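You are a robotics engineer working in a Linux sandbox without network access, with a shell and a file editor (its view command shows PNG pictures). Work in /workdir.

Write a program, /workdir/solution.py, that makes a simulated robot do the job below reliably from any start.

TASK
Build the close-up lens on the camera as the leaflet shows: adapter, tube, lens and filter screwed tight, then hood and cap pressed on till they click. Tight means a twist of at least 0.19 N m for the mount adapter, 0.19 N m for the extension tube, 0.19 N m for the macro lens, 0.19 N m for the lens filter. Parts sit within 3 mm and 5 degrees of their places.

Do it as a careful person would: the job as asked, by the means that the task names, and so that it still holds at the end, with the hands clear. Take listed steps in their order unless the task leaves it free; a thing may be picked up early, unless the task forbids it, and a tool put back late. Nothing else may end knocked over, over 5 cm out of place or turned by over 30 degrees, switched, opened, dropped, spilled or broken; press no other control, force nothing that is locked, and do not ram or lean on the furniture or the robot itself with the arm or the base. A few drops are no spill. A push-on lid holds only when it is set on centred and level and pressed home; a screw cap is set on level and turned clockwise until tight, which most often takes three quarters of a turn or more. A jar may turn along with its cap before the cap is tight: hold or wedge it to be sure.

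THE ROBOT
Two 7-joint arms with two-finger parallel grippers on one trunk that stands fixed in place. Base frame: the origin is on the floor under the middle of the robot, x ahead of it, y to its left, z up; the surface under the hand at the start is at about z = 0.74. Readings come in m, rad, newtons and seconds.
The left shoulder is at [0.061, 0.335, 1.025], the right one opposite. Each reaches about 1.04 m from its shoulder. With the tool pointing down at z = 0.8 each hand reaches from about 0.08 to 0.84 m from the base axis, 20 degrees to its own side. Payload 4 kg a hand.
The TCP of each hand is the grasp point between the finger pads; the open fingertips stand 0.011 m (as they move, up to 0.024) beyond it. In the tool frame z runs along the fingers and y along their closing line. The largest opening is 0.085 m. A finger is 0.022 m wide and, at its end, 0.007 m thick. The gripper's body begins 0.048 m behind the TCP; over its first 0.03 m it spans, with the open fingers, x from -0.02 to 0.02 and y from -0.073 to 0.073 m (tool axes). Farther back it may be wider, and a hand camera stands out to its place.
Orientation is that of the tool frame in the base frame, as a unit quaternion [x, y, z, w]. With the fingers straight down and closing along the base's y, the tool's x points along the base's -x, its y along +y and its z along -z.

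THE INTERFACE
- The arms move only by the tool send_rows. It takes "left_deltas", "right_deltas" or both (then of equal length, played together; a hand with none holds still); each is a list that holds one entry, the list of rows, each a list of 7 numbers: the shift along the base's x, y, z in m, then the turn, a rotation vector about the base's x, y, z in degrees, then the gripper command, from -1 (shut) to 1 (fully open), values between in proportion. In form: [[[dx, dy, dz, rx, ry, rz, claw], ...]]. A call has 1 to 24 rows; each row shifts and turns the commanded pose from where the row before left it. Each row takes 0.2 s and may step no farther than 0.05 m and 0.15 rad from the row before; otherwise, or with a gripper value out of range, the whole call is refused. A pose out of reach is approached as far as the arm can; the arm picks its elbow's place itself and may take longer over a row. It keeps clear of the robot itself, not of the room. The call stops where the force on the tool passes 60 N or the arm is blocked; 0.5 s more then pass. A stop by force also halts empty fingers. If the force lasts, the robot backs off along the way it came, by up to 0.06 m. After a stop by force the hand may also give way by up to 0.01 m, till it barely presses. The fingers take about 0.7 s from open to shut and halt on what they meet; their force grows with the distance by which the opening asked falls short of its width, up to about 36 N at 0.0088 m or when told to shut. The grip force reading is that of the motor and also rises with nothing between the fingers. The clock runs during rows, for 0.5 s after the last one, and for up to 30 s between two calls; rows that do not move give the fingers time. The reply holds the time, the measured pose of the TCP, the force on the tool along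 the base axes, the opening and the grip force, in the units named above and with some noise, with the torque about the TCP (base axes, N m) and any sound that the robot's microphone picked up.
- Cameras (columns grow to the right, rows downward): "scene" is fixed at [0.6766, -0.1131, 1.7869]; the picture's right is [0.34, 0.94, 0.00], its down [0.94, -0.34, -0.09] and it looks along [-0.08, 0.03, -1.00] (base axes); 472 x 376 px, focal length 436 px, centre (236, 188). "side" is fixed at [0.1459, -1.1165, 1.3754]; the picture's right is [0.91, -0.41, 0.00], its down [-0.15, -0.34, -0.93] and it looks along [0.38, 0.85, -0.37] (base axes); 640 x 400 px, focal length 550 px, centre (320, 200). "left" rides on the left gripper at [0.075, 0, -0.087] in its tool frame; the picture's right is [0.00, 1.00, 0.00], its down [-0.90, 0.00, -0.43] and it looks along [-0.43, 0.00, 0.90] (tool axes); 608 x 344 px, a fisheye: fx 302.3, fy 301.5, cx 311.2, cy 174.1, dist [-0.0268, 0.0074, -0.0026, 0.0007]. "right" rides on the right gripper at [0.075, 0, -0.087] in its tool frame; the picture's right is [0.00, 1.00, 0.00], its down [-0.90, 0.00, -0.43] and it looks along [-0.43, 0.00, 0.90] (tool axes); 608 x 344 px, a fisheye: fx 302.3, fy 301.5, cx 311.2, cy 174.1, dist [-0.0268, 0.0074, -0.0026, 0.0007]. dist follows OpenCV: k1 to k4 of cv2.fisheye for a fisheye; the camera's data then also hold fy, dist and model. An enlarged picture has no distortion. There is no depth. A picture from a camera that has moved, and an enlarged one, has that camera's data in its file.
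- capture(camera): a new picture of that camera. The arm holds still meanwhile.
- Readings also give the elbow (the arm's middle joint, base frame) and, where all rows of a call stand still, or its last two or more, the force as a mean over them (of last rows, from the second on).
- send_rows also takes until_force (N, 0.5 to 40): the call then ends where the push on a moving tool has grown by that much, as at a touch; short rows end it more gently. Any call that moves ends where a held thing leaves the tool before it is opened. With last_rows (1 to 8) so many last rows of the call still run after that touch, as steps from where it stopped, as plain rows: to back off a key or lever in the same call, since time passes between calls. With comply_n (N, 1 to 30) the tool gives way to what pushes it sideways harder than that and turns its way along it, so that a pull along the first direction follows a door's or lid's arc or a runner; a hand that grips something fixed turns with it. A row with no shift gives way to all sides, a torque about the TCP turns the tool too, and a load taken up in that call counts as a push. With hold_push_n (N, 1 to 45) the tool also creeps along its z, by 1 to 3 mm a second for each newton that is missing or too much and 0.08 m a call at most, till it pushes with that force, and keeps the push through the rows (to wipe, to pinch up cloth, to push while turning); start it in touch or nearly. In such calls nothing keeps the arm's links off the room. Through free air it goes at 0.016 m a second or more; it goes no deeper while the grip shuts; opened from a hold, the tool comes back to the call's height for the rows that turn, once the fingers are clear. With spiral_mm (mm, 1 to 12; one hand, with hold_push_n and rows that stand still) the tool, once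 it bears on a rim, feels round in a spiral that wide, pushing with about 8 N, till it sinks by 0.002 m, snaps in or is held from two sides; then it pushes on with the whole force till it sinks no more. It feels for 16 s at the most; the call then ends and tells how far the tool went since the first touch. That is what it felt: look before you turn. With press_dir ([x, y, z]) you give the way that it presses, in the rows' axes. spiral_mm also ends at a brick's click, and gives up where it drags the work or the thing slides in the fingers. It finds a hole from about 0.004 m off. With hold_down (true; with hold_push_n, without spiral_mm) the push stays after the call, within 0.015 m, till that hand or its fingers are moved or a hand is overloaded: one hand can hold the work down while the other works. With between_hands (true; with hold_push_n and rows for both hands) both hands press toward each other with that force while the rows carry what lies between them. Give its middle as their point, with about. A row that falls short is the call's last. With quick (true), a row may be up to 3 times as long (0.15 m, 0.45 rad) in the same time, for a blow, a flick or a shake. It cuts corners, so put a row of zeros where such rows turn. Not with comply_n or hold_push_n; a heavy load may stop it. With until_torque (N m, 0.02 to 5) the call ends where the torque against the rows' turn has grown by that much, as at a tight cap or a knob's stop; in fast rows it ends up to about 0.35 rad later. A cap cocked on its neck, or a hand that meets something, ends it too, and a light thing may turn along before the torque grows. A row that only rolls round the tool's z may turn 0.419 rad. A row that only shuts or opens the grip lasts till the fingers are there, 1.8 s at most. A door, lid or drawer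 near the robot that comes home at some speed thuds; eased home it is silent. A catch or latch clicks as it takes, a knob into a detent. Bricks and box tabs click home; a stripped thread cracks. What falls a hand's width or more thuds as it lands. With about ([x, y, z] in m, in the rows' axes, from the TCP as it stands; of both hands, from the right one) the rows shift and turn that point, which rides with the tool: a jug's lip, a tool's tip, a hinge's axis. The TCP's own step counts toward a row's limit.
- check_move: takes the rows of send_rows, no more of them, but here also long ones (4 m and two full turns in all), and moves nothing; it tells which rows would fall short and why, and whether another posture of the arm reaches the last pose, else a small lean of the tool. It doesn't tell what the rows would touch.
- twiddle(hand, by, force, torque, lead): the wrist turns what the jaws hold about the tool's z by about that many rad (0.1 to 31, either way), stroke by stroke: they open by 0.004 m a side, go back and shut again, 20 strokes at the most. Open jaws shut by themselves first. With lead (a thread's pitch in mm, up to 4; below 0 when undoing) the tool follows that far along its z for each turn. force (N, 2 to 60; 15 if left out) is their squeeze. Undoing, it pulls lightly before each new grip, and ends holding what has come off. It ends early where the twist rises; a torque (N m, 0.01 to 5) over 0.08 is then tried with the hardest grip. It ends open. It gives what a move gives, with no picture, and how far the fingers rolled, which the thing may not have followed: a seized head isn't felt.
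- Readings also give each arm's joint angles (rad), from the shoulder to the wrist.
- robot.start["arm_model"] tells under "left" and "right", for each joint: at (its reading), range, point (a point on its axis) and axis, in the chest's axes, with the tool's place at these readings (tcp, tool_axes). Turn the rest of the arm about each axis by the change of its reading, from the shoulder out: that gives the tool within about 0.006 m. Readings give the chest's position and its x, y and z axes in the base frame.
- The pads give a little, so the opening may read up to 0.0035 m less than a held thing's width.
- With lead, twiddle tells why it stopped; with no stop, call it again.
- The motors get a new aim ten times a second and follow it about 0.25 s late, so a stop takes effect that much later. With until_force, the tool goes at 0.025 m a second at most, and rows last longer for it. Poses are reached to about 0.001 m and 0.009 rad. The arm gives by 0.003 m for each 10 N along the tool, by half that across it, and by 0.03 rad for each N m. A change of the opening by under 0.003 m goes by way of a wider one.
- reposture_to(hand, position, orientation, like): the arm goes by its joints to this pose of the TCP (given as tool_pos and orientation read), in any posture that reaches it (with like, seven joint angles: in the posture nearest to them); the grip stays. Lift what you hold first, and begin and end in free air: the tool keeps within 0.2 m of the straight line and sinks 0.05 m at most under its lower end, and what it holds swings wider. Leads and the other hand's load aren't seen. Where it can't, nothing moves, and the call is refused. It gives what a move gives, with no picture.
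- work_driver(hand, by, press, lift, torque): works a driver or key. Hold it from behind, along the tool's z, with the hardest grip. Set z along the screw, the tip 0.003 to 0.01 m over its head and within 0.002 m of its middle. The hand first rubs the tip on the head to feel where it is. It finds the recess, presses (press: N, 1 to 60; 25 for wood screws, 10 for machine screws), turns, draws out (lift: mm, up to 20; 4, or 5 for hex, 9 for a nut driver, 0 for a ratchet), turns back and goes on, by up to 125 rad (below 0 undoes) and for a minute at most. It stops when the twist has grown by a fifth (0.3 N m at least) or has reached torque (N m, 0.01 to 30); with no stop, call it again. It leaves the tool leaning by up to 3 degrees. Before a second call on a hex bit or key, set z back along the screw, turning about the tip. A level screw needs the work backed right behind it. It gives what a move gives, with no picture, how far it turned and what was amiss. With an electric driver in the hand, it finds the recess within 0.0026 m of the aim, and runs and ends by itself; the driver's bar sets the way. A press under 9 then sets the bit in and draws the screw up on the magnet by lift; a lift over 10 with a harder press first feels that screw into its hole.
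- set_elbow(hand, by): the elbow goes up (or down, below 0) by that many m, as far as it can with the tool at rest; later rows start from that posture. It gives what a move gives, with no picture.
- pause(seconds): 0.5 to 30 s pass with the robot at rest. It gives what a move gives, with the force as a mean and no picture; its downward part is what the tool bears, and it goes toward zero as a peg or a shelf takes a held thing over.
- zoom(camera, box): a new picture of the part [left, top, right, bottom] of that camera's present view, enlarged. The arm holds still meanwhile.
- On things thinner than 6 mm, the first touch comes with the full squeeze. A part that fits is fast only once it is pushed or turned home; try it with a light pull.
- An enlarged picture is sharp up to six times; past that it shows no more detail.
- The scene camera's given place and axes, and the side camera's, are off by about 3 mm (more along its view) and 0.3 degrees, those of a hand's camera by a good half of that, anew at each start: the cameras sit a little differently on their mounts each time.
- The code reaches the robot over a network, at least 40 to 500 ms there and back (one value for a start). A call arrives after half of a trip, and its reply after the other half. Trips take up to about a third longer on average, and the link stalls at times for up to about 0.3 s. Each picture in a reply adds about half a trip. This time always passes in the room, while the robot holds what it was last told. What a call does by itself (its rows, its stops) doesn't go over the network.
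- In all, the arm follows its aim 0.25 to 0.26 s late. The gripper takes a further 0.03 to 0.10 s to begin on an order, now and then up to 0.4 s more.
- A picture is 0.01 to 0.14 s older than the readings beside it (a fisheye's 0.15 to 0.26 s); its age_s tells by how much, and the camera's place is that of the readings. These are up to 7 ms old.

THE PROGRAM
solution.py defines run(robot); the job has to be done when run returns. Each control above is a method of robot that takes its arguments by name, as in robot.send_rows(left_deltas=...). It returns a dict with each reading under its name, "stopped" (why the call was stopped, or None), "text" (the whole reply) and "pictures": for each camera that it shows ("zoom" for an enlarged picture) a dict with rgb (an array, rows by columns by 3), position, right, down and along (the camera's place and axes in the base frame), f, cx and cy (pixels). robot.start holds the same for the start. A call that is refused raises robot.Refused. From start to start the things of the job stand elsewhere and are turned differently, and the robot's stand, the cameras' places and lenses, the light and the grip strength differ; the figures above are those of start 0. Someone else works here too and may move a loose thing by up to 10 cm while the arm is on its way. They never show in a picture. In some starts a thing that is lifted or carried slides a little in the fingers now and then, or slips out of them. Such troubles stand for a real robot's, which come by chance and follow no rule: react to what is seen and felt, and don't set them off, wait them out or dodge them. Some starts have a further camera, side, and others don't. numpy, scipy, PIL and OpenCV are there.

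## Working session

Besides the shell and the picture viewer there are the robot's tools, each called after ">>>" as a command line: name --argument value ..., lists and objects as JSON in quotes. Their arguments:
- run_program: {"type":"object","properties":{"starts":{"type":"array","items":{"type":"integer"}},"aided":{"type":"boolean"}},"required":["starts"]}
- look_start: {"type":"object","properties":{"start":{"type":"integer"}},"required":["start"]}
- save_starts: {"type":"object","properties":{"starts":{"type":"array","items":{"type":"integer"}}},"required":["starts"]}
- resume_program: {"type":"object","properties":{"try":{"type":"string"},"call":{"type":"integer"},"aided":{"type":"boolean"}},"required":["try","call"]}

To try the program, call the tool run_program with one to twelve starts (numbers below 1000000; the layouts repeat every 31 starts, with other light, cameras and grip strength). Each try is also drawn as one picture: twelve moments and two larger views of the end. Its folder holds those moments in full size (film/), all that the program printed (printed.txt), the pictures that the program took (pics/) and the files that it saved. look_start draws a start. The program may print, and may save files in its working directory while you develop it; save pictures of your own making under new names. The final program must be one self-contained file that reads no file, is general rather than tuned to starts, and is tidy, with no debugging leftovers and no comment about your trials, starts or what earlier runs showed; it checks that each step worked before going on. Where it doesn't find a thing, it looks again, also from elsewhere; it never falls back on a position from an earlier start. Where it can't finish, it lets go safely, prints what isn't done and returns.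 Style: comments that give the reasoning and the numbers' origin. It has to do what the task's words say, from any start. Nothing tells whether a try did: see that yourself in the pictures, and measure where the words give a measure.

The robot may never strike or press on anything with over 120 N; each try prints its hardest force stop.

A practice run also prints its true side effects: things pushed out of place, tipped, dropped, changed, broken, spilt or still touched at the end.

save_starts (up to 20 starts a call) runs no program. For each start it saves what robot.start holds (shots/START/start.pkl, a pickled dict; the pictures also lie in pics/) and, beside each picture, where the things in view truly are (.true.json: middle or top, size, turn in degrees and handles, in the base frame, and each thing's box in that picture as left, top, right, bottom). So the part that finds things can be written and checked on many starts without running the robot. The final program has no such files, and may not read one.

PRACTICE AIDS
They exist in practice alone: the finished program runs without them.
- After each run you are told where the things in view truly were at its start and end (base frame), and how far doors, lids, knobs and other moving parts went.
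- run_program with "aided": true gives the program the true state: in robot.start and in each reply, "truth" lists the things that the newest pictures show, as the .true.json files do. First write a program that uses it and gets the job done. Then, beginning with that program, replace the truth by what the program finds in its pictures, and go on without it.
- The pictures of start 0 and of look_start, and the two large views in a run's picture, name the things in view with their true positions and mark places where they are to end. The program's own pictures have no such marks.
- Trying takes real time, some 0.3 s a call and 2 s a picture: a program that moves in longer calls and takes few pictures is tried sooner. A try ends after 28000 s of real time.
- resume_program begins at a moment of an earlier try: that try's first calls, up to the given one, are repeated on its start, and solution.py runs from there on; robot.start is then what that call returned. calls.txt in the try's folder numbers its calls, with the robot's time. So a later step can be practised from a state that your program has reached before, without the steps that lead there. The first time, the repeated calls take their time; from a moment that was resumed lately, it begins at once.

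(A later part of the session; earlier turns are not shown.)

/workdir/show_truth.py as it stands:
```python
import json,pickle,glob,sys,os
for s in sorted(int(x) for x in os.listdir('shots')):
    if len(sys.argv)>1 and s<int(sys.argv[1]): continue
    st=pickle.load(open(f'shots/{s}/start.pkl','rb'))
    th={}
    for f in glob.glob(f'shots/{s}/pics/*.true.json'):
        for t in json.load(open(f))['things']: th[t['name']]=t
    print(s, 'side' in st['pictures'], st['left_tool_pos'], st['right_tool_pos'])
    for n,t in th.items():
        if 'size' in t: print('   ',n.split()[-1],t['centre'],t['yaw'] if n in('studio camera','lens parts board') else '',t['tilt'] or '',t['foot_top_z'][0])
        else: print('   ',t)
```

View /workdir/m.png

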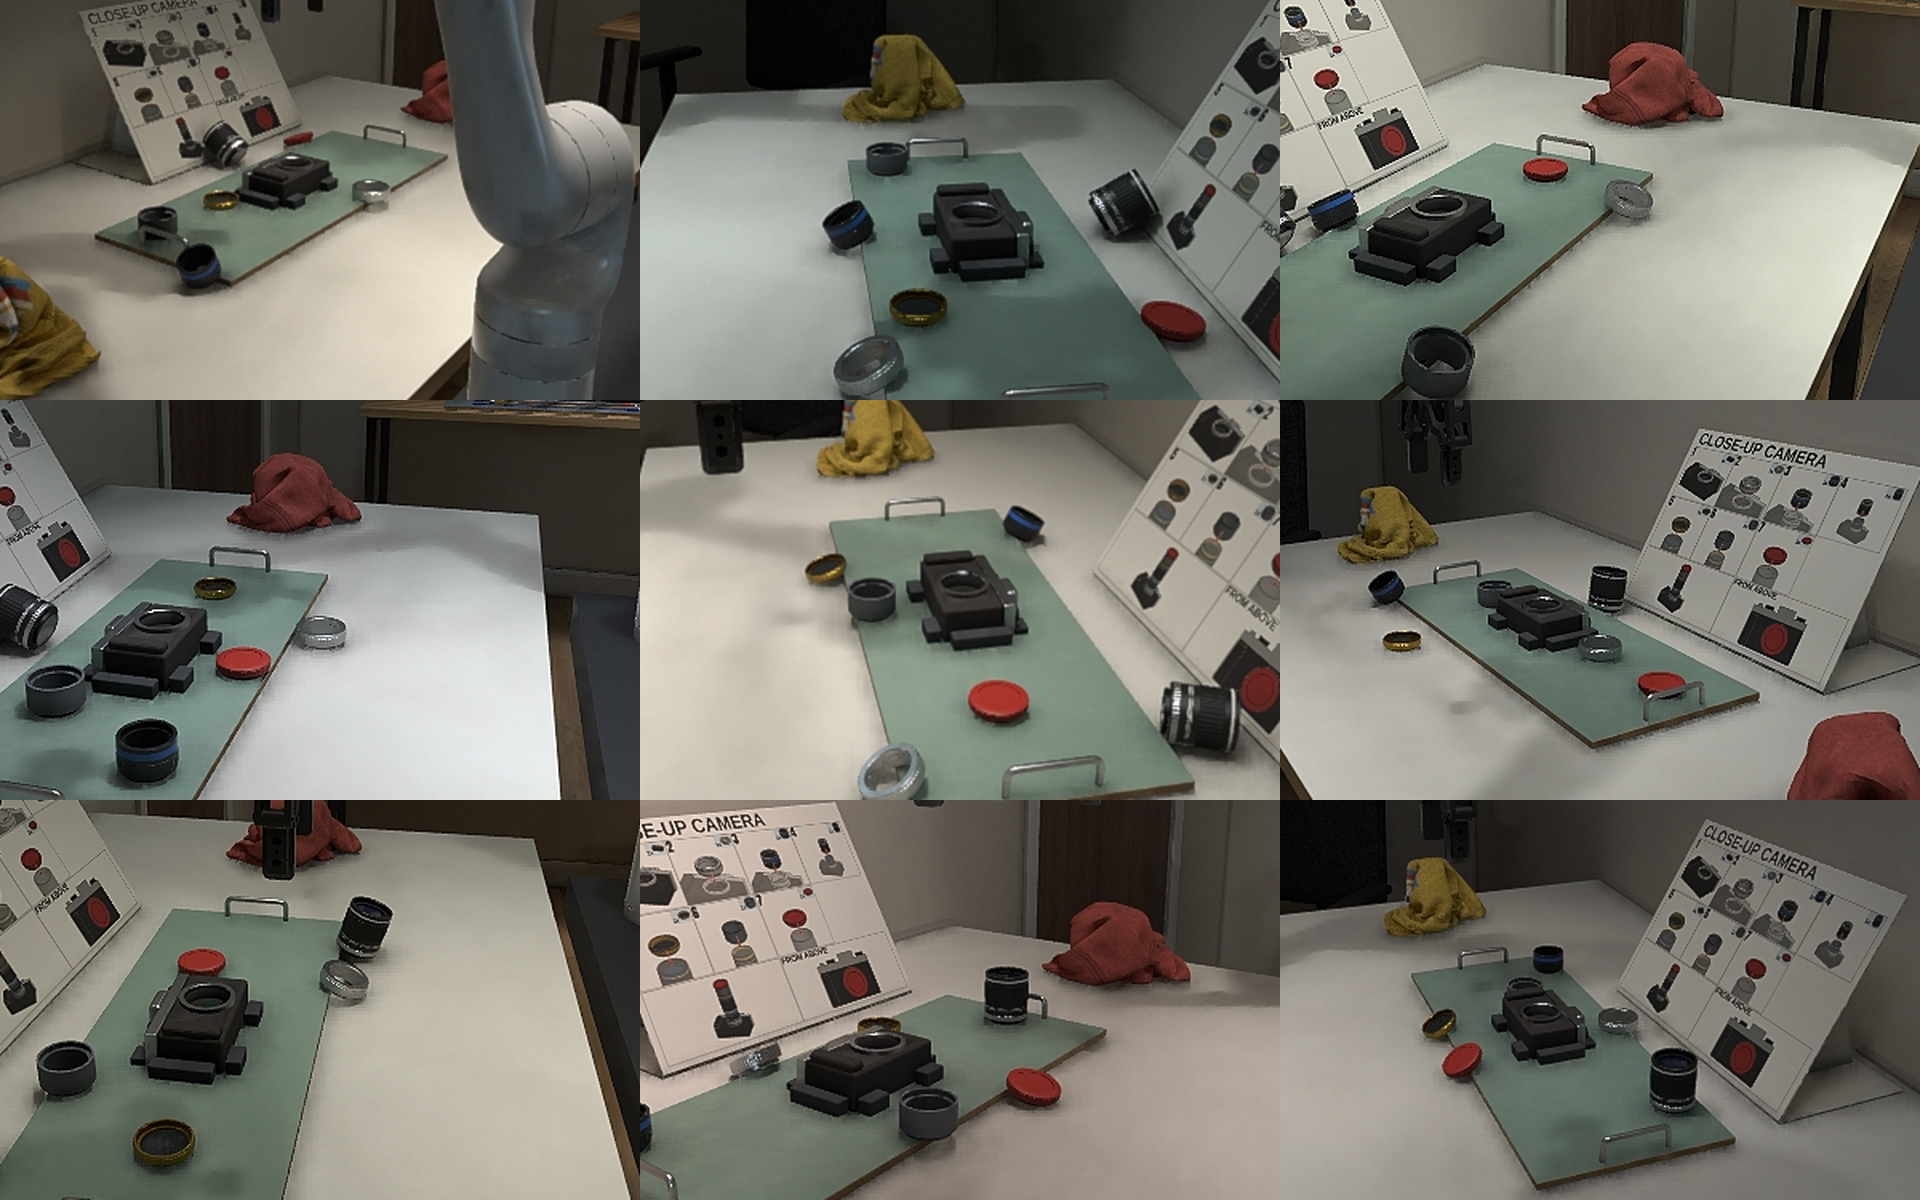

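```bash
mkdir -p /workdir/dev; cd /workdir; cat > dev/base0.py <<'E'
import numpy as np, cv2, pickle, time, os
from scipy.spatial.transform import Rotation as Rot
np.set_printoptions(precision=4,suppress=True,linewidth=200)
DOWN=Rot.from_quat([0,1,0,0])
def down(yaw): return Rot.from_euler('z',yaw,degrees=True)*DOWN
def project(c,P):
    d=np.atleast_2d(P)-c['position']
    x,y,z=d@c['right'],d@c['down'],d@c['along']
    if c.get('model')=='fisheye':
        r=np.hypot(x,y)+1e-12; th=np.arctan2(r,z); k=c['dist']
        td=th*(1+k[0]*th**2+k[1]*th**4+k[2]*th**6+k[3]*th**8)
        return np.stack([c['cx']+c['f']*td*x/r,c['cy']+c['fy']*td*y/r],-1)
    return np.stack([c['cx']+c['f']*x/z,c['cy']+c.get('fy',c['f'])*y/z],-1)
class Arm:
    def __init__(s,robot,name):
        s.robot=robot; s.name=name; s.last=robot.start
        s.sync(); s.claw=1.0
    def sync(s):
        s.p=np.array(s.last[s.name+'_tool_pos']); s.R=Rot.from_quat(s.last[s.name+'_orientation'])
    def g(s,k): return np.array(s.last[s.name+'_'+k])
    def rows(s,rows,**kw):
        s.last=s.robot.send_rows(**{s.name+'_deltas':[[list(map(float,r)) for r in rows]]},**kw)
        s.sync()
        return s.last
    def go(s,p=None,R=None,claw=None,step=0.04,rstep=0.14,still=0,**kw):
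        p=s.p if p is None else np.array(p); R=s.R if R is None else R
        if claw is not None: s.claw=claw
        while True:
            d=p-s.p; rv=(R*s.R.inv()).as_rotvec()
            n=int(max(1,np.ceil(np.linalg.norm(d)/step),np.ceil(np.linalg.norm(rv)/rstep)))
            m=min(n,24-still)
            r=s.rows([[*(d/n),*np.degrees(rv/n),s.claw]]*m+[[0,0,0,0,0,0,s.claw]]*still,**kw)
            if m==n or r['stopped']: return r
    def say(s,tag=''):
        print(tag,'t',s.last['time'],'p',s.p,'tilt',np.round(np.degrees(np.arccos(-s.R.apply([0,0,1])[2])),2),'yaw',np.round((s.R*DOWN.inv()).as_euler('zyx',degrees=True)[0],1),'F',s.g('force'),'M',s.g('moment'),'w',s.g('grip_width'),'gf',s.g('gripper_force'),'j7',s.g('joint angles')[6],'stop',s.last['stopped'])
def truth(r):
    t=r['truth']
    if isinstance(t,dict): t=t['things']
    return {x['name']:x for x in t}
def zoom_on(robot,cam,ref,P,half):
    u,v=project(ref,P)[0]
    H,W=ref['rgb'].shape[:2]
    hh=half*H/W
    box=[max(0,u-half),max(0,v-hh),min(W,u+half),min(H,v+hh)]
    return robot.zoom(camera=cam,box=[int(round(b)) for b in box])
E
cat dev/base0.py > solution.py; cat >> solution.py <<'E'
def run(robot):
    print(os.getcwd(), os.listdir('.'), [m for m in dir(robot) if not m.startswith('_')])
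    print(robot.start['truth'])
    T=truth(robot.start)
    L=Arm(robot,'left'); R=Arm(robot,'right')
    r=L.go([0.35,0.45,1.05]); print(r['text']); print(r.keys(), list(r['pictures']))
    r=R.go([0.65,-0.1,0.95]); print(r['text']); print(list(r['pictures']))
    r=robot.capture(camera='right'); print(r['text'])
    r=robot.zoom(camera='scene',box=[130,270,370,376]); print(r['text']);print({k:(v if k!='rgb' else v.shape) for k,v in r['pictures']['zoom'].items()})
    for n in ['mount adapter','extension tube','macro lens','lens filter','lens hood','hood cap','studio camera']:
        c=np.array(T[n]['centre'])
        R.go(c+[-0.03,0,0.10]); R.say(n)
        ref=robot.capture(camera='right')['pictures']['right']
        r=zoom_on(robot,'right',ref,c,110)
        print({k:(v if k!='rgb' else v.shape) for k,v in r['pictures']['zoom'].items()})
        R.go(c+[-0.03,0,0.18])
    R.go([0.65,-0.12,0.95],Rot.from_euler('y',-35,degrees=True)*DOWN)
    ref=robot.capture(camera='right')['pictures']['right']
    robot.zoom(camera='right',box=[150,50,450,300])
E
```

```text
(no output)
```

>>> run_program --starts '[0]' --aided true

```text
start 0: the program ran to its end; ended at 40 s after 35 calls; force stops 0; side effects: none; picture: runs/004_start0/film.png
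truly, at the start (base frame, m): mount adapter middle [0.541, -0.14, 0.76], turned 50.0 degrees; extension tube middle [0.654, 0.175, 0.767], turned 81.0 degrees; macro lens middle [0.669, -0.253, 0.782], turned -80.0 degrees; lens filter middle [0.573, 0.04, 0.757], turned 89.0 degrees; lens hood middle [0.758, -0.077, 0.766], turned 85.0 degrees; hood cap middle [0.75, -0.16, 0.758], turned 86.0 degrees; studio camera middle [0.659, -0.058, 0.775], turned -90.0 degrees; lens parts board middle [0.65, -0.07, 0.761], turned -90.0 degrees
truly, at the end (base frame, m): mount adapter middle [0.541, -0.14, 0.76], turned 50.0 degrees; extension tube middle [0.654, 0.175, 0.767], turned 81.0 degrees; macro lens middle [0.669, -0.253, 0.782], turned -80.0 degrees; lens filter middle [0.573, 0.04, 0.757], turned 89.0 degrees; lens hood middle [0.758, -0.077, 0.766], turned 85.0 degrees; hood cap middle [0.75, -0.16, 0.758], turned 86.0 degrees; studio camera middle [0.659, -0.058, 0.775], turned -90.0 degrees; lens parts board middle [0.65, -0.07, 0.761], turned -90.0 degrees; close-up lens leaflet middle [0.914, -0.191, 0.873], turned -91.0 degrees; yellow t-shirt middle [0.635, 0.51, 0.774]
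0.4299]), 'along': array([ 0.4299, -0.0006, -0.9029]), 'f': 772.8, 'cx': 310.5, 'cy': 250.1, 'age_s': 0.231, 'rgb': (608, 608, 3)}
extension tube t 13.5 p [0.6083 0.1338 0.8746] tilt 0.16 yaw 0.1 F [ 0.1  0.1 -0.1] M [ 0.   -0.02  0.03] w 0.0851 gf 0.0 j7 2.428 stop None
{'position': array([0.5344, 0.1345, 0.9612]), 'right': array([-0.0002,  1.    ,  0.0011]), 'down': array([ 0.9019, -0.0003,  0.432 ]), 'along': array([ 0.432 ,  0.0011, -0.9019]), 'f': 734.8, 'cx': 145.9, 'cy': 212.9, 'age_s': 0.241, 'rgb': (608, 608, 3)}
macro lens t 18.5 p [ 0.6376 -0.251   0.8853] tilt 0.57 yaw 0.2 F [-1.2 -0.3  0.4] M [-0.05  0.    0.01] w 0.0851 gf 0.0 j7 2.487 stop None
{'position': array([ 0.5632, -0.2511,  0.9708]), 'right': array([-0.0001,  1.    ,  0.0031]), 'down': array([ 0.901 , -0.0013,  0.4337]), 'along': array([ 0.4337,  0.0028, -0.901 ]), 'f': 772.8, 'cx': 313.6, 'cy': 250.1, 'age_s': 0.22, 'rgb': (608, 608, 3)}
lens filter t 22.9 p [0.5447 0.0399 0.8552] tilt 0.34 yaw -0.1 F [-0.7 -0.1 -0.2] M [0.02 0.07 0.04] w 0.0851 gf 0.0 j7 2.014 stop None
{'position': array([0.4696, 0.04  , 0.9415]), 'right': array([0.0002, 1.    , 0.0027]), 'down': array([ 0.901 , -0.0014,  0.4338]), 'along': array([ 0.4338,  0.0025, -0.901 ]), 'f': 772.8, 'cx': 307.4, 'cy': 248.7, 'age_s': 0.234, 'rgb': (608, 608, 3)}
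lens hood t 27.4 p [ 0.7289 -0.0743  0.8638] tilt 0.36 yaw 0.1 F [-0.8  0.1  0.5] M [-0.03  0.04  0.01] w 0.0851 gf 0.1 j7 2.679 stop None
{'position': array([ 0.6545, -0.074 ,  0.9502]), 'right': array([0.0002, 1.    , 0.0029]), 'down': array([ 0.9009, -0.0015,  0.4341]), 'along': array([ 0.4341,  0.0025, -0.9009]), 'f': 773.2, 'cx': 319.7, 'cy': 249.9, 'age_s': 0.233, 'rgb': (608, 608, 3)}
hood cap t 31.4 p [ 0.7194 -0.16    0.8573] tilt 1.08 yaw 0.0 F [-0.1  0.5 -0.1] M [ 0.   -0.03 -0.01] w 0.0851 gf 0.1 j7 2.562 stop None
{'position': array([ 0.6438, -0.1598,  0.9425]), 'right': array([0.0003, 1.    , 0.0091]), 'down': array([ 0.8962, -0.0044,  0.4436]), 'along': array([ 0.4436,  0.008 , -0.8962]), 'f': 772.8, 'cx': 313.6, 'cy': 250.1, 'age_s': 0.243, 'rgb': (608, 608, 3)}
studio camera t 35.4 p [ 0.6272 -0.0554  0.8758] tilt 1.23 yaw 0.0 F [ 0.1 -0.8  0.5] M [0.03 0.01 0.01] w 0.0851 gf 0.0 j7 2.231 stop None
{'position': array([ 0.5521, -0.0554,  0.9613]), 'right': array([0.0007, 1.    , 0.0089]), 'down': array([ 0.8963, -0.0046,  0.4435]), 'along': array([ 0.4435,  0.0077, -0.8962]), 'f': 772.8, 'cx': 322.6, 'cy': 250.0, 'age_s': 0.223, 'rgb': (608, 608, 3)}
```

```bash
cd /workdir; ls runs/004_start0 runs/004_start0/pics; cut -c1-900 runs/004_start0/printed.txt | head -90; cut -c1-200 runs/004_start0/calls.txt
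```

```text
runs/004_start0:
calls.txt
film
film.png
pics
printed.txt
solution.py

runs/004_start0/pics:
000_left.json
000_left.png
000_right.json
000_right.png
000_scene.json
000_scene.png
000_side.json
000_side.png
004_right.json
004_right.png
005_zoom.json
005_zoom.png
007_right.json
007_right.png
008_zoom.json
008_zoom.png
012_right.json
012_right.png
013_zoom.json
013_zoom.png
016_right.json
016_right.png
018_zoom.json
018_zoom.png
021_right.json
021_right.png
022_zoom.json
022_zoom.png
026_right.json
026_right.png
027_zoom.json
027_zoom.png
031_right.json
031_right.png
032_zoom.json
032_zoom.png
035_right.json
035_right.png
036_zoom.json
036_zoom.png
040_right.json
040_right.png
041_zoom.json
041_zoom.png
/workdir/runs/004_start0 ['.link', 'solution.py', 'printed.txt', 'pics'] ['Refused', 'start']
[{'name': 'mount adapter', 'centre': [0.541, -0.14, 0.76], 'size': [0.056, 0.056, 0.019], 'yaw': 50.0, 'tilt': 0, 'foot_top_z': [0.751, 0.77]}, {'name': 'extension tube', 'centre': [0.654, 0.175, 0.767], 'size': [0.05, 0.05, 0.033], 'yaw': 81.0, 'tilt': 0, 'foot_top_z': [0.751, 0.784]}, {'name': 'macro lens', 'centre': [0.669, -0.253, 0.782], 'size': [0.054, 0.054, 0.063], 'yaw': -80.0, 'tilt': 0, 'foot_top_z': [0.751, 0.814]}, {'name': 'lens filter', 'centre': [0.573, 0.04, 0.757], 'size': [0.052, 0.052, 0.013], 'yaw': 89.0, 'tilt': 0, 'foot_top_z': [0.751, 0.764]}, {'name': 'lens hood', 'centre': [0.758, -0.077, 0.766], 'size': [0.054, 0.054, 0.031], 'yaw': 85.0, 'tilt': 0, 'foot_top_z': [0.751, 0.782]}, {'name': 'hood cap', 'centre': [0.75, -0.16, 0.758], 'size': [0.056, 0.056, 0.014], 'yaw': 86.0, 'tilt': 0, 'foot_top_z': [0.751, 0.765]}, {'name': 'studio camera', 'centre': [0.659, -
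time: 3.7
left_tool_pos: [0.3508, 0.4513, 1.0524]
left_orientation: [0.0, 1.0, -0.002, 0.002]
left_force: [-1.1, -1.1, -0.2]
left_moment: [0.01, -0.05, 0.02]
left_grip_width: 0.0851
left_gripper_force: 0.0
left_joint angles: [-1.611, 0.387, -1.611, 1.785, 0.391, 1.384, 3.065]
left_elbow: [0.041, 0.4829, 1.4154]
right_tool_pos: [0.47, -0.273, 1.0476]
right_orientation: [0.0, 1.0, 0.0, 0.0]
right_force: [-0.2, 0.1, 0.1]
right_moment: [-0.01, 0.01, -0.01]
right_grip_width: 0.0851
right_gripper_force: 0.0
right_joint angles: [-0.658, 0.569, -1.321, 1.522, 0.552, 1.48, 2.466]
right_elbow: [0.2313, -0.4742, 1.3788]
left joints allow a turn about the tool's z of: [0.873, -6.283]
chest position: [-0.0001, 0.0001, 1.0247]
chest axes: [[1.0, 0.0, 0.0], [0.0, 1.0, 0.0], [0.0, 0.0, 1.0]]
dict_keys(['stopped', 'text', 'time', 'left_tool_pos', 'left_orientation', 'left_force', 'left_moment', 'left_grip_width', 'left_gripper_force', 'left_joint angles', 'left_elbow', 'right_tool_pos', 'right_orientation', 'right_force', 'right_moment', 'right_grip_width', 'right_gripper_force', 'right_joint angles', 'right_elbow', "left joints allow a turn about the tool's z of", 'chest position', 'chest axes', 'truth', 'pictures']) []
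time: 5.8
left_tool_pos: [0.3511, 0.4506, 1.0521]
left_orientation: [0.0, 1.0, 0.001, 0.0]
left_force: [0.7, -0.4, 0.6]
left_moment: [-0.02, 0.02, -0.02]
left_grip_width: 0.0851
left_gripper_force: 0.1
left_joint angles: [-1.604, 0.384, -1.604, 1.785, 0.391, 1.386, 3.061]
left_elbow: [0.0455, 0.4822, 1.4176]
right_tool_pos: [0.6489, -0.1017, 0.9508]
right_orientation: [0.0, 1.0, -0.001, -0.002]
right_force: [-0.4, -0.7, -0.1]
right_moment: [0.07, 0.03, -0.05]
right_grip_width: 0.0851
right_gripper_force: 0.0
right_joint angles: [0.075, 1.023, -0.986, 0.801, 0.792, 1.599, 2.424]
right_elbow: [0.4153, -0.3136, 1.245]
right joints allow a turn about the tool's z of: [5.934, -0.698]
chest position: [-0.0001, 0.0001, 1.0247]
chest axes: [[1.0, 0.0001, 0.0], [-0.0001, 1.0, 0.0], [0.0, 0.0, 1.0]]
[]
taken
1.97 times; it has an f, cx and cy of its own
{'position': array([ 0.6766, -0.1131,  1.7869]), 'right': array([0.3441, 0.9389, 0.    ]), 'down': array([ 0.9354, -0.3428, -0.0872]), 'along': array([-0.0819,  0.03  , -0.9962]), 'f': 857.3, 'cx': 208.5, 'cy': 6.3, 'age_s': 0.046, 'rgb': (376, 472, 3)}
mount adapter t 8.3 p [ 0.5117 -0.1397  0.8595] tilt 0.23 yaw 0.0 F [ 0.7  0.6 -0.1] M [-0.02 -0.01  0.03] w 0.0851 gf 0.0 j7 2.077 stop None
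{'position': array([ 0.4376, -0.1383,  0.946 ]), 'right': array([ 0.0005,  1.    , -0.0004]), 'down': array([ 0.9029, -0.0004,  0.4299]), 'along': array([ 0.4299, -0.0006, -0.9029]), 'f': 772.8, 'cx': 310.5, 'cy': 250.1, 'age_s': 0.231, 'rgb': (608, 608, 3)}
extension tube t 13.5 p [0.6083 0.1338 0.8746] tilt 0.16 yaw 0.1 F [ 0.1  0.1 -0.1] M [ 0.   -0.02  0.03] w 0.0851 gf 0.0 j7 2.428 stop None
{'position': array([0.5344, 0.1345, 0.9612]), 'right': array([-0.0002,  1.    ,  0.0011]), 'down': array([ 0.9019, -0.0003,  0.432 ]), 'along': array([ 0.432 ,  0.0011, -0.9019]), 'f': 734.8, 'cx': 145.9, 'cy': 212.9, 'age_s': 0.241, 'rgb': (608, 608, 3)}
macro lens t 18.5 p [ 0.6376 -0.251   0.8853] tilt 0.57 yaw 0.2 F [-1.2 -0.3  0.4] M [-0.05  0.    0.01] w 0.0851 gf 0.0 j7 2.487 stop None
{'position': array([ 0.5632, -0.2511,  0.9708]), 'right': array([-0.0001,  1.    ,  0.0031]), 'down': array([ 0.901 , -0.0013,  0.4337]), 'along': array([ 0.4337,  0.0028, -0.901 ]), 'f': 772.8, 'cx': 313.6, 'cy': 250.1, 'age_s': 0.22, 'rgb': (608, 608, 3)}
lens filter t 22.9 p [0.5447 0.0399 0.8552] tilt 0.34 yaw -0.1 F [-0.7 -0.1 -0.2] M [0.02 0.07 0.04] w 0.0851 gf 0.0 j7 2.014 stop None
{'position': array([0.4696, 0.04  , 0.9415]), 'right': array([0.0002, 1.    , 0.0027]), 'down': array([ 0.901 , -0.0014,  0.4338]), 'along': array([ 0.4338,  0.0025, -0.901 ]), 'f': 772.8, 'cx': 307.4, 'cy': 248.7, 'age_s': 0.234, 'rgb': (608, 608, 3)}
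lens hood t 27.4 p [ 0.7289 -0.0743  0.8638] tilt 0.36 yaw 0.1 F [-0.8  0.1  0.5] M [-0.03  0.04  0.01] w 0.0851 gf 0.1 j7 2.679 stop None
{'position': array([ 0.6545, -0.074 ,  0.9502]), 'right': array([0.0002, 1.    , 0.0029]), 'down': array([ 0.9009, -0.0015,  0.4341]), 'along': array([ 0.4341,  0.0025, -0.9009]), 'f': 773.2, 'cx': 319.7, 'cy': 249.9, 'age_s': 0.233, 'rgb': (608, 608, 3)}
hood cap t 31.4 p [ 0.7194 -0.16    0.8573] tilt 1.08 yaw 0.0 F [-0.1  0.5 -0.1] M [ 0.   -0.03 -0.01] w 0.0851 gf 0.1 j7 2.562 stop None
{'position': array([ 0.6438, -0.1598,  0.9425]), 'right': array([0.0003, 1.    , 0.0091]), 'down': array([ 0.8962, -0.0044,  0.4436]), 'along': array([ 0.4436,  0.008 , -0.8962]), 'f': 772.8, 'cx': 313.6, 'cy': 250.1, 'age_s': 0.243, 'rgb': (608, 608, 3)}
studio camera t 35.4 p [ 0.6272 -0.0554  0.8758] tilt 1.23 yaw 0.0 F [ 0.1 -0.8  0.5] M [0.03 0.01 0.01] w 0.0851 gf 0.0 j7 2.231 stop None
{'position': array([ 0.5521, -0.0554,  0.9613]), 'right': array([0.0007, 1.    , 0.0089]), 'down': array([ 0.8963, -0.0046,  0.4435]), 'along': array([ 0.4435,  0.0077, -0.8962]), 'f': 772.8, 'cx': 322.6, 'cy': 250.0, 'age_s': 0.223, 'rgb': (608, 608, 3)}
1 3.7 s send_rows
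2 5.8 s send_rows
3 6.1 s capture
4 6.5 s zoom
5 8.3 s send_rows
6 8.6 s capture
7 9.0 s zoom
8 10.5 s send_rows
9 13.5 s send_rows
10 13.7 s capture
11 14.1 s zoom
12 15.2 s send_rows
13 18.5 s send_rows
14 18.7 s capture
15 19.1 s zoom
16 20.4 s send_rows
17 22.9 s send_rows
18 23.2 s capture
19 23.5 s zoom
20 25.2 s send_rows
21 27.4 s send_rows
22 27.7 s capture
23 28.0 s zoom
24 29.6 s send_rows
25 31.4 s send_rows
26 31.7 s capture
27 32.0 s zoom
28 33.9 s send_rows
29 35.4 s send_rows
30 35.7 s capture
31 36.0 s zoom
32 37.5 s send_rows
33 39.2 s send_rows
34 39.5 s capture
35 39.9 s zoom
```

View /workdir/runs/004_start0/film.png

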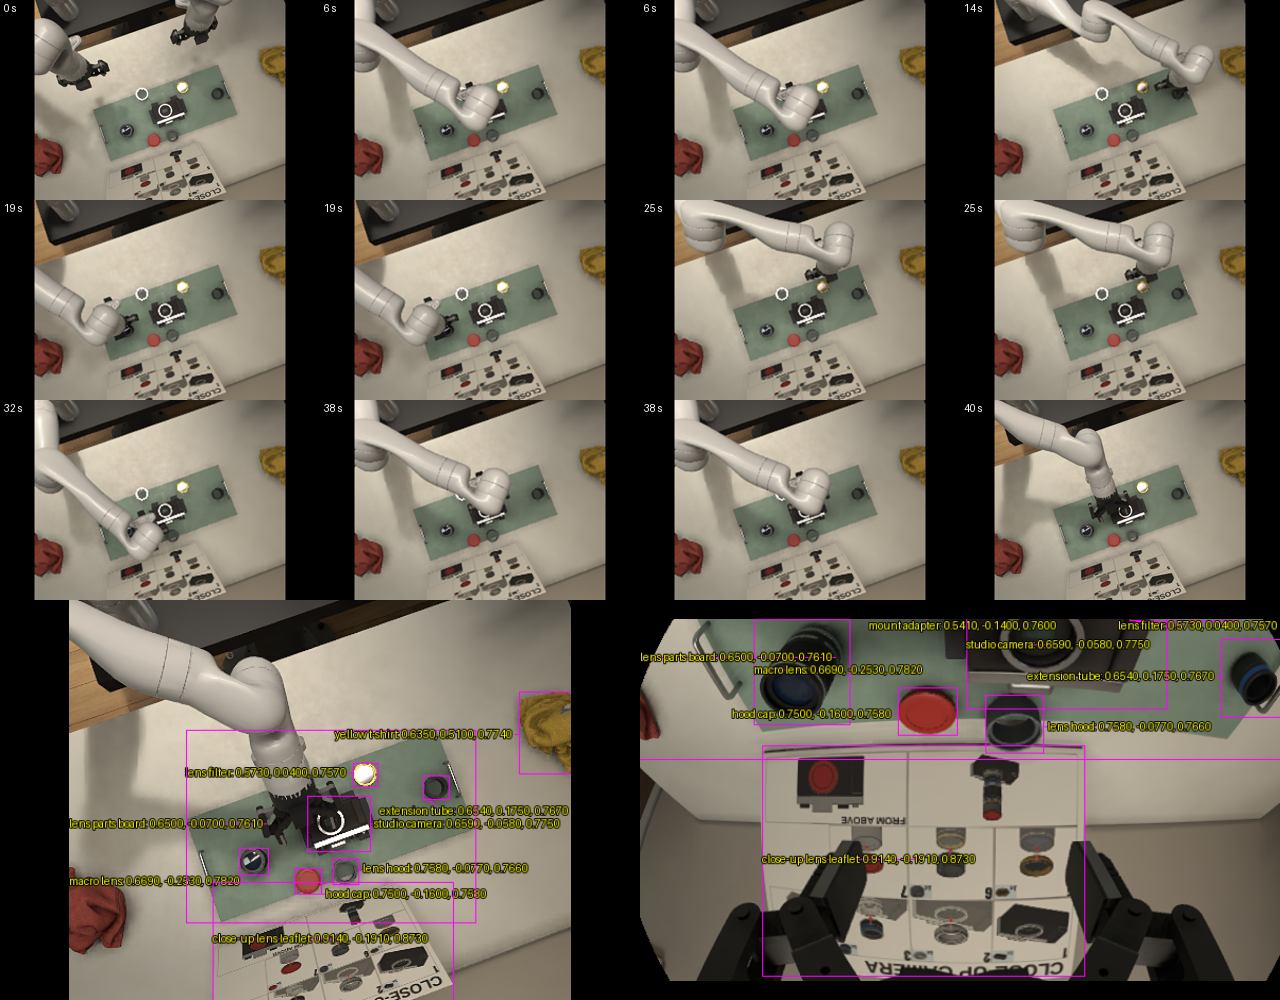

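```bash
cd /workdir; cat > dev/mont.py <<'E'
import sys
from PIL import Image, ImageDraw
# mont.py cols size files...
cols=int(sys.argv[1]); w=int(sys.argv[2]); fs=sys.argv[3:]
ims=[Image.open(f).convert('RGB') for f in fs]
ims=[i.resize((w,int(i.height*w/i.width)),Image.LANCZOS) for i in ims]
h=max(i.height for i in ims)
W=Image.new('RGB',(w*cols,h*((len(ims)+cols-1)//cols)))
for k,i in enumerate(ims):
    ImageDraw.Draw(i).text((3,3),'/'.join(fs[k].split('/')[-3:])[-44:],fill=(255,255,0))
    W.paste(i,(w*(k%cols),h*(k//cols)))
W.save('/workdir/m.png')
E
cd runs/004_start0/pics; python3 /workdir/dev/mont.py 3 608 008_zoom.png 013_zoom.png 018_zoom.png 022_zoom.png 027_zoom.png 032_zoom.png 036_zoom.png 041_zoom.png 005_zoom.png
```

```text
(no output)
```

View /workdir/m.png

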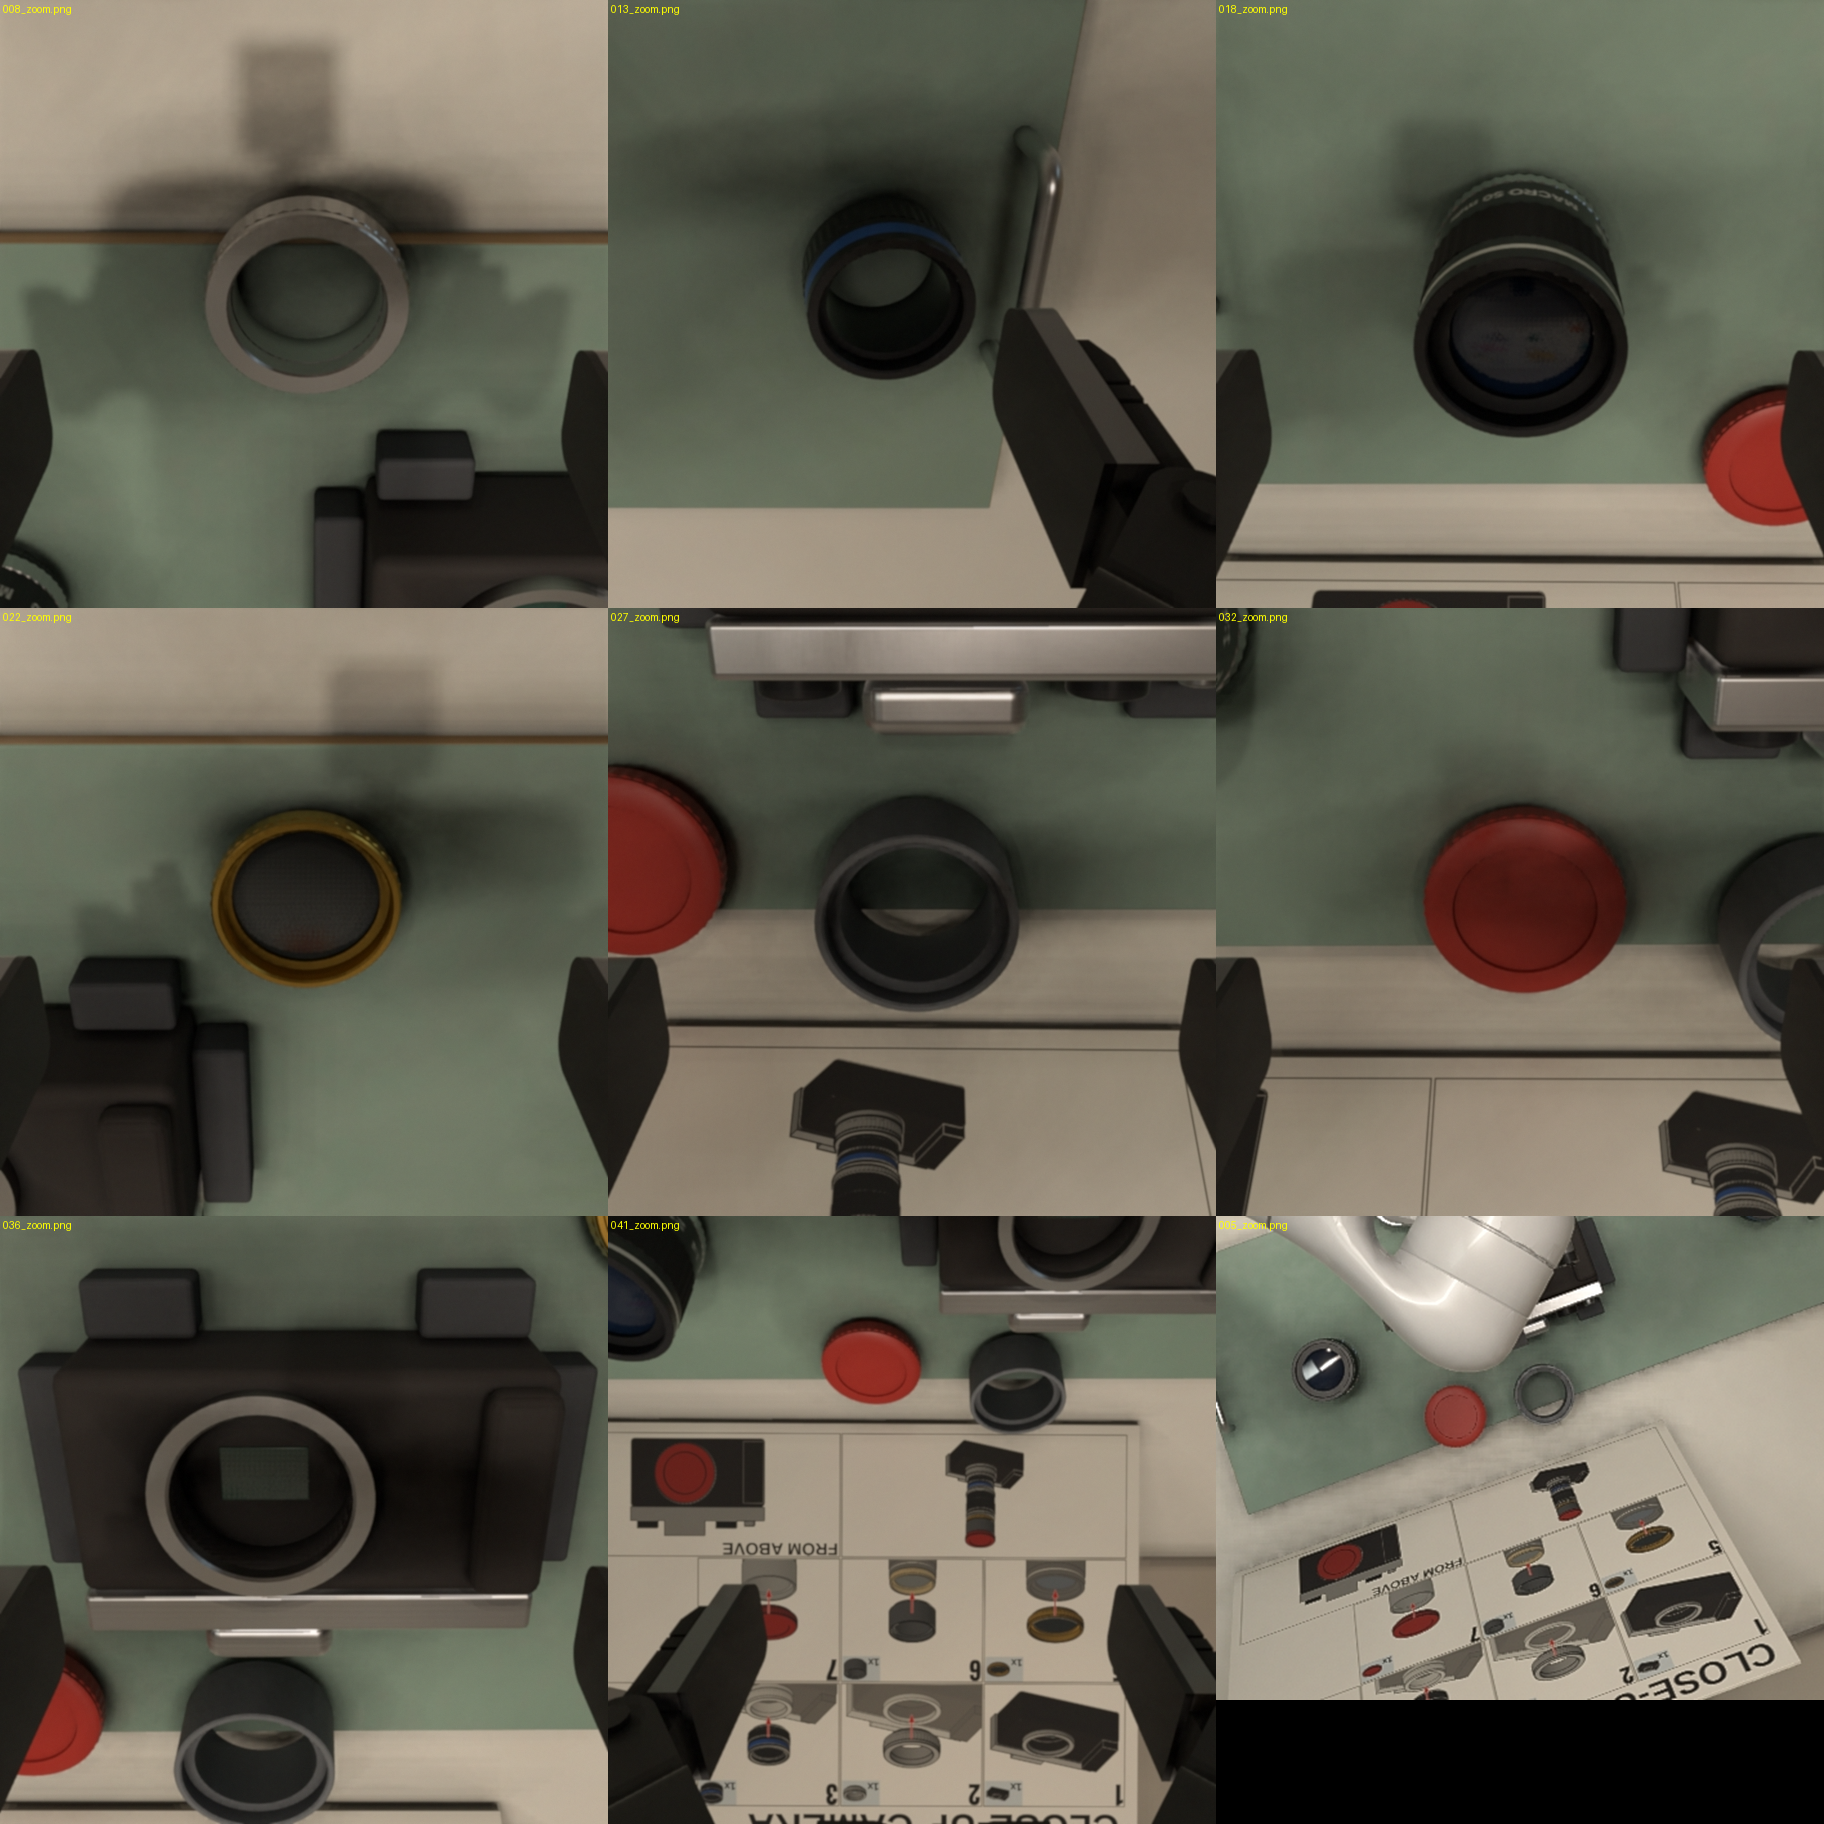

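```bash
cd /workdir
cat dev/base0.py > solution.py; cat >> solution.py <<'E'
def run(robot):
    T=truth(robot.start)
    L=Arm(robot,'left'); R=Arm(robot,'right')
    L.go([0.35,0.45,1.05])
    c=np.array(T['mount adapter']['centre'])
    tgt=c+[0,0,0.06]
    R.go(tgt,DOWN); R.say('go')
    for i in range(2): R.rows([[0,0,0,0,0,0,1]]*2); R.say('zero')
    for i in range(3): R.go(tgt,DOWN); R.say('again')
    tgt=np.array([c[0],c[1],0.751+0.022])
    R.go(tgt,DOWN,step=0.01); R.say('down')
    R.go(tgt,DOWN,step=0.01); R.say('down')
    R.rows([[0,0,0,0,0,0,-1]]); R.claw=-1; R.say('shut')
    r=robot.capture(camera='right'); ref=r['pictures']['right']; print(r['truth'][0])
    robot.zoom(camera='right',box=[200,130,420,344])
    R.go(tgt+[0,0,0.1],DOWN); R.say('up')
    robot.zoom(camera='right',box=[200,130,420,344])
    # look at it from the side with the other hand
    R.go([0.5,-0.05,0.95],DOWN); R.say('show')
    Rl=Rot.from_euler('z',90,degrees=True)*Rot.from_euler('y',115.5,degrees=True)*DOWN
    cam=np.array([0.5,-0.05+0.22,0.935]); pl=cam-Rl.apply([0.075,0,-0.087])
    print('pl',pl, Rl.apply([-0.43,0,0.9]))
    L.go(pl+[0,0.05,0.05]); L.say('l')
    L.go(pl,Rl); L.say('l')
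    r=robot.capture(camera='left'); ref=r['pictures']['left']; print(r['truth'][0])
    zoom_on(robot,'left',ref,R.p+[0,0,-0.01],60)
    L.go([0.4,0.35,1.05]); L.go([0.35,0.45,1.05],DOWN)
    m=np.array([0.65,-0.07,0.80+0.035])
    R.go(m,DOWN); R.go(m,DOWN); R.say('over')
    r=robot.capture(camera='right');print(r['truth'])
    r=R.rows([[0,0,-0.002,0,0,0,-1]]*12,until_force=4); R.say('touch'); print(r['text'])
    r=robot.capture(camera='right');print(r['truth'])
    for i in range(14):
        r=R.rows([[0,0,0,0,0,-8,-1]]*5,hold_push_n=5,until_torque=0.25); R.say('turn')
        print([l for l in r['text'].split('\n') if not l.startswith(('left','right','chest','time'))])
        if r['stopped']: break
    r=robot.capture(camera='right');print(r['truth'])
    R.rows([[0,0,0,0,0,0,1]]); R.claw=1; R.say('open')
    R.go(R.p+[0,0,0.08])
    r=robot.capture(camera='right');print(r['truth'])
E
python3 - <<'E'
import json,numpy as np
c=json.load(open('/workdir/runs/004_start0/pics/036_zoom.json'))
for u,v in [(146,280),(376,280),(261,179),(261,379)]:
    d=np.array(c['along'])+np.array(c['right'])*(u-c['cx'])/c['f']+np.array(c['down'])*(v-c['cy'])/c['f']
    p=np.array(c['position']); print(p+d*(0.80-p[2])/d[2])
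E
```

```text
[ 0.63963865 -0.0958612   0.8       ]
[ 0.63994089 -0.04132967  0.8       ]
[ 0.61421778 -0.06771483  0.8       ]
[ 0.66835113 -0.0696659   0.8       ]
```

```bash
cd /workdir; python3 - <<'E'
import json,numpy as np
def bp(f,u,v,z):
    c=json.load(open(f'/workdir/runs/004_start0/pics/{f}_zoom.json'))
    d=np.array(c['along'])+np.array(c['right'])*(u-c['cx'])/c['f']+np.array(c['down'])*(v-c['cy'])/c['f']
    p=np.array(c['position']); return p+d*(z-p[2])/d[2]
print((bp('008',307,208,.77)+bp('008',307,393,.77))/2,(bp('008',307,208,.77)-bp('008',307,393,.77)))
print((bp('018',305,260,.814)+bp('018',305,437,.814))/2)
print((bp('022',307,215,.764)+bp('022',307,380,.764))/2)
for v in (118,383,412,438): print(v,bp('036',261,v,.795))
E
```

```text
[ 0.53755526 -0.13934124  0.77      ] [-0.05524096  0.00014175  0.        ]
[ 0.66634807 -0.25268171  0.814     ]
[0.57061949 0.04038429 0.764     ]
118 [ 0.60174221 -0.06757753  0.795     ]
383 [ 0.67323018 -0.07015408  0.795     ]
412 [ 0.68269525 -0.07049522  0.795     ]
438 [ 0.69152065 -0.0708133   0.795     ]
```

```bash
cd /workdir; cat dev/base0.py > solution.py; cat >> solution.py <<'E'
def run(robot):
    T=truth(robot.start)
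    L=Arm(robot,'left'); R=Arm(robot,'right')
    L.go([0.35,0.45,1.05])
    m=np.array([0.647,-0.07,0.80])
    for yaw in (0,-90,-180):
        R.go(m+[0,0,0.075],down(yaw-1e-3),still=2); R.say('view')
        ref=robot.capture(camera='right')['pictures']['right']
        zoom_on(robot,'right',ref,m,90)
    R.go(m+[0,0,0.075],down(-90))
    c=np.array(T['mount adapter']['centre'])
    tgt=c+[0,0,0.07]
    R.go(tgt,DOWN); R.say('go')
    for i in range(2): R.rows([[0,0,0,0,0,0,1]]*2); R.say('zero')
    for i in range(3): R.go(tgt,DOWN); R.say('again')
    tgt=np.array([c[0],c[1],0.751+0.022])
    R.go(tgt,DOWN,step=0.01); R.say('down')
    R.go(tgt,DOWN,step=0.01); R.say('down')
    R.rows([[0,0,0,0,0,0,-1]]); R.claw=-1; R.say('shut')
    r=robot.capture(camera='right'); ref=r['pictures']['right']; print(r['truth'][0])
    robot.zoom(camera='right',box=[200,130,420,344])
    R.go(tgt+[0,0,0.1],DOWN); R.say('up')
    robot.zoom(camera='right',box=[200,130,420,344])
    # look at it from the side with the other hand
    R.go([0.5,-0.05,0.95],down(-90)); R.say('show')
    Rl=Rot.from_euler('x',-64.5,degrees=True)*down(90)
    cam=np.array([0.5,-0.05+0.25,0.935]); pl=cam-Rl.apply([0.075,0,-0.087])
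    print('pl',pl, Rl.apply([-0.43,0,0.9]))
    L.go(pl+[0,0.05,0.05]); L.say('l')
    L.go(pl,Rl); L.say('l')
    r=robot.capture(camera='left'); ref=r['pictures']['left']; print(r['truth'][0])
    zoom_on(robot,'left',ref,R.p+[0,0,-0.01],60)
    L.go([0.4,0.35,1.05]); L.go([0.35,0.45,1.05],DOWN)
E
python3 - <<'E'
exec(open('/workdir/dev/base0.py').read())
for a in (-64.5,64.5,-115.5):
  for y in (90,-90):
    Rl=Rot.from_euler('x',a,degrees=True)*down(y); print(a,y,Rl.apply([-0.43,0,0.9]),Rl.apply([0,0,1]),Rl.apply([0.075,0,-0.087]))
E
```

```text
-64.5 90 [ 0.     -0.6272 -0.7756] [-0.     -0.9026 -0.4305] [-0.      0.0462  0.1051]
-64.5 -90 [ 0.     -0.9974  0.0007] [ 0.     -0.9026 -0.4305] [-0.      0.1108 -0.0302]
64.5 90 [0.     0.9974 0.0007] [ 0.      0.9026 -0.4305] [-0.     -0.1108 -0.0302]
64.5 -90 [ 0.      0.6272 -0.7756] [-0.      0.9026 -0.4305] [-0.     -0.0462  0.1051]
-115.5 90 [ 0.     -0.9974 -0.0007] [-0.     -0.9026  0.4305] [-0.      0.1108  0.0302]
-115.5 -90 [ 0.     -0.6272  0.7756] [ 0.     -0.9026  0.4305] [-0.      0.0462 -0.1051]
```

```bash
cd /workdir; python3 - <<'E'
s=open('solution.py').read()
a=s.index('    Rl=Rot.from_euler'); 
s=s[:a]+'''    Rl=Rot.from_euler('x',-64.5,degrees=True)*down(-90)
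    cam=np.array([0.5,-0.05+0.25,0.94]); pl=cam-Rl.apply([0.075,0,-0.087])
    R.go([0.5,-0.05,0.95],down(90-1e-3) if False else down(-90)); R.say('show')
    L.go([0.45,0.3,1.05],down(30)); 
    L.last=robot.reposture_to(hand='left',position=list(pl+[0,0.1,0.05]),orientation=list(Rl.as_quat())); L.sync(); L.say('l'); print(L.last['text'])
    L.go(pl,Rl,still=2); L.say('l')
    r=robot.capture(camera='left'); ref=r['pictures']['left']; print(r['truth'][0])
    zoom_on(robot,'left',ref,R.p+[0,0,-0.01],60)
'''
open('solution.py','w').write(s)
E
```

```text
(no output)
```

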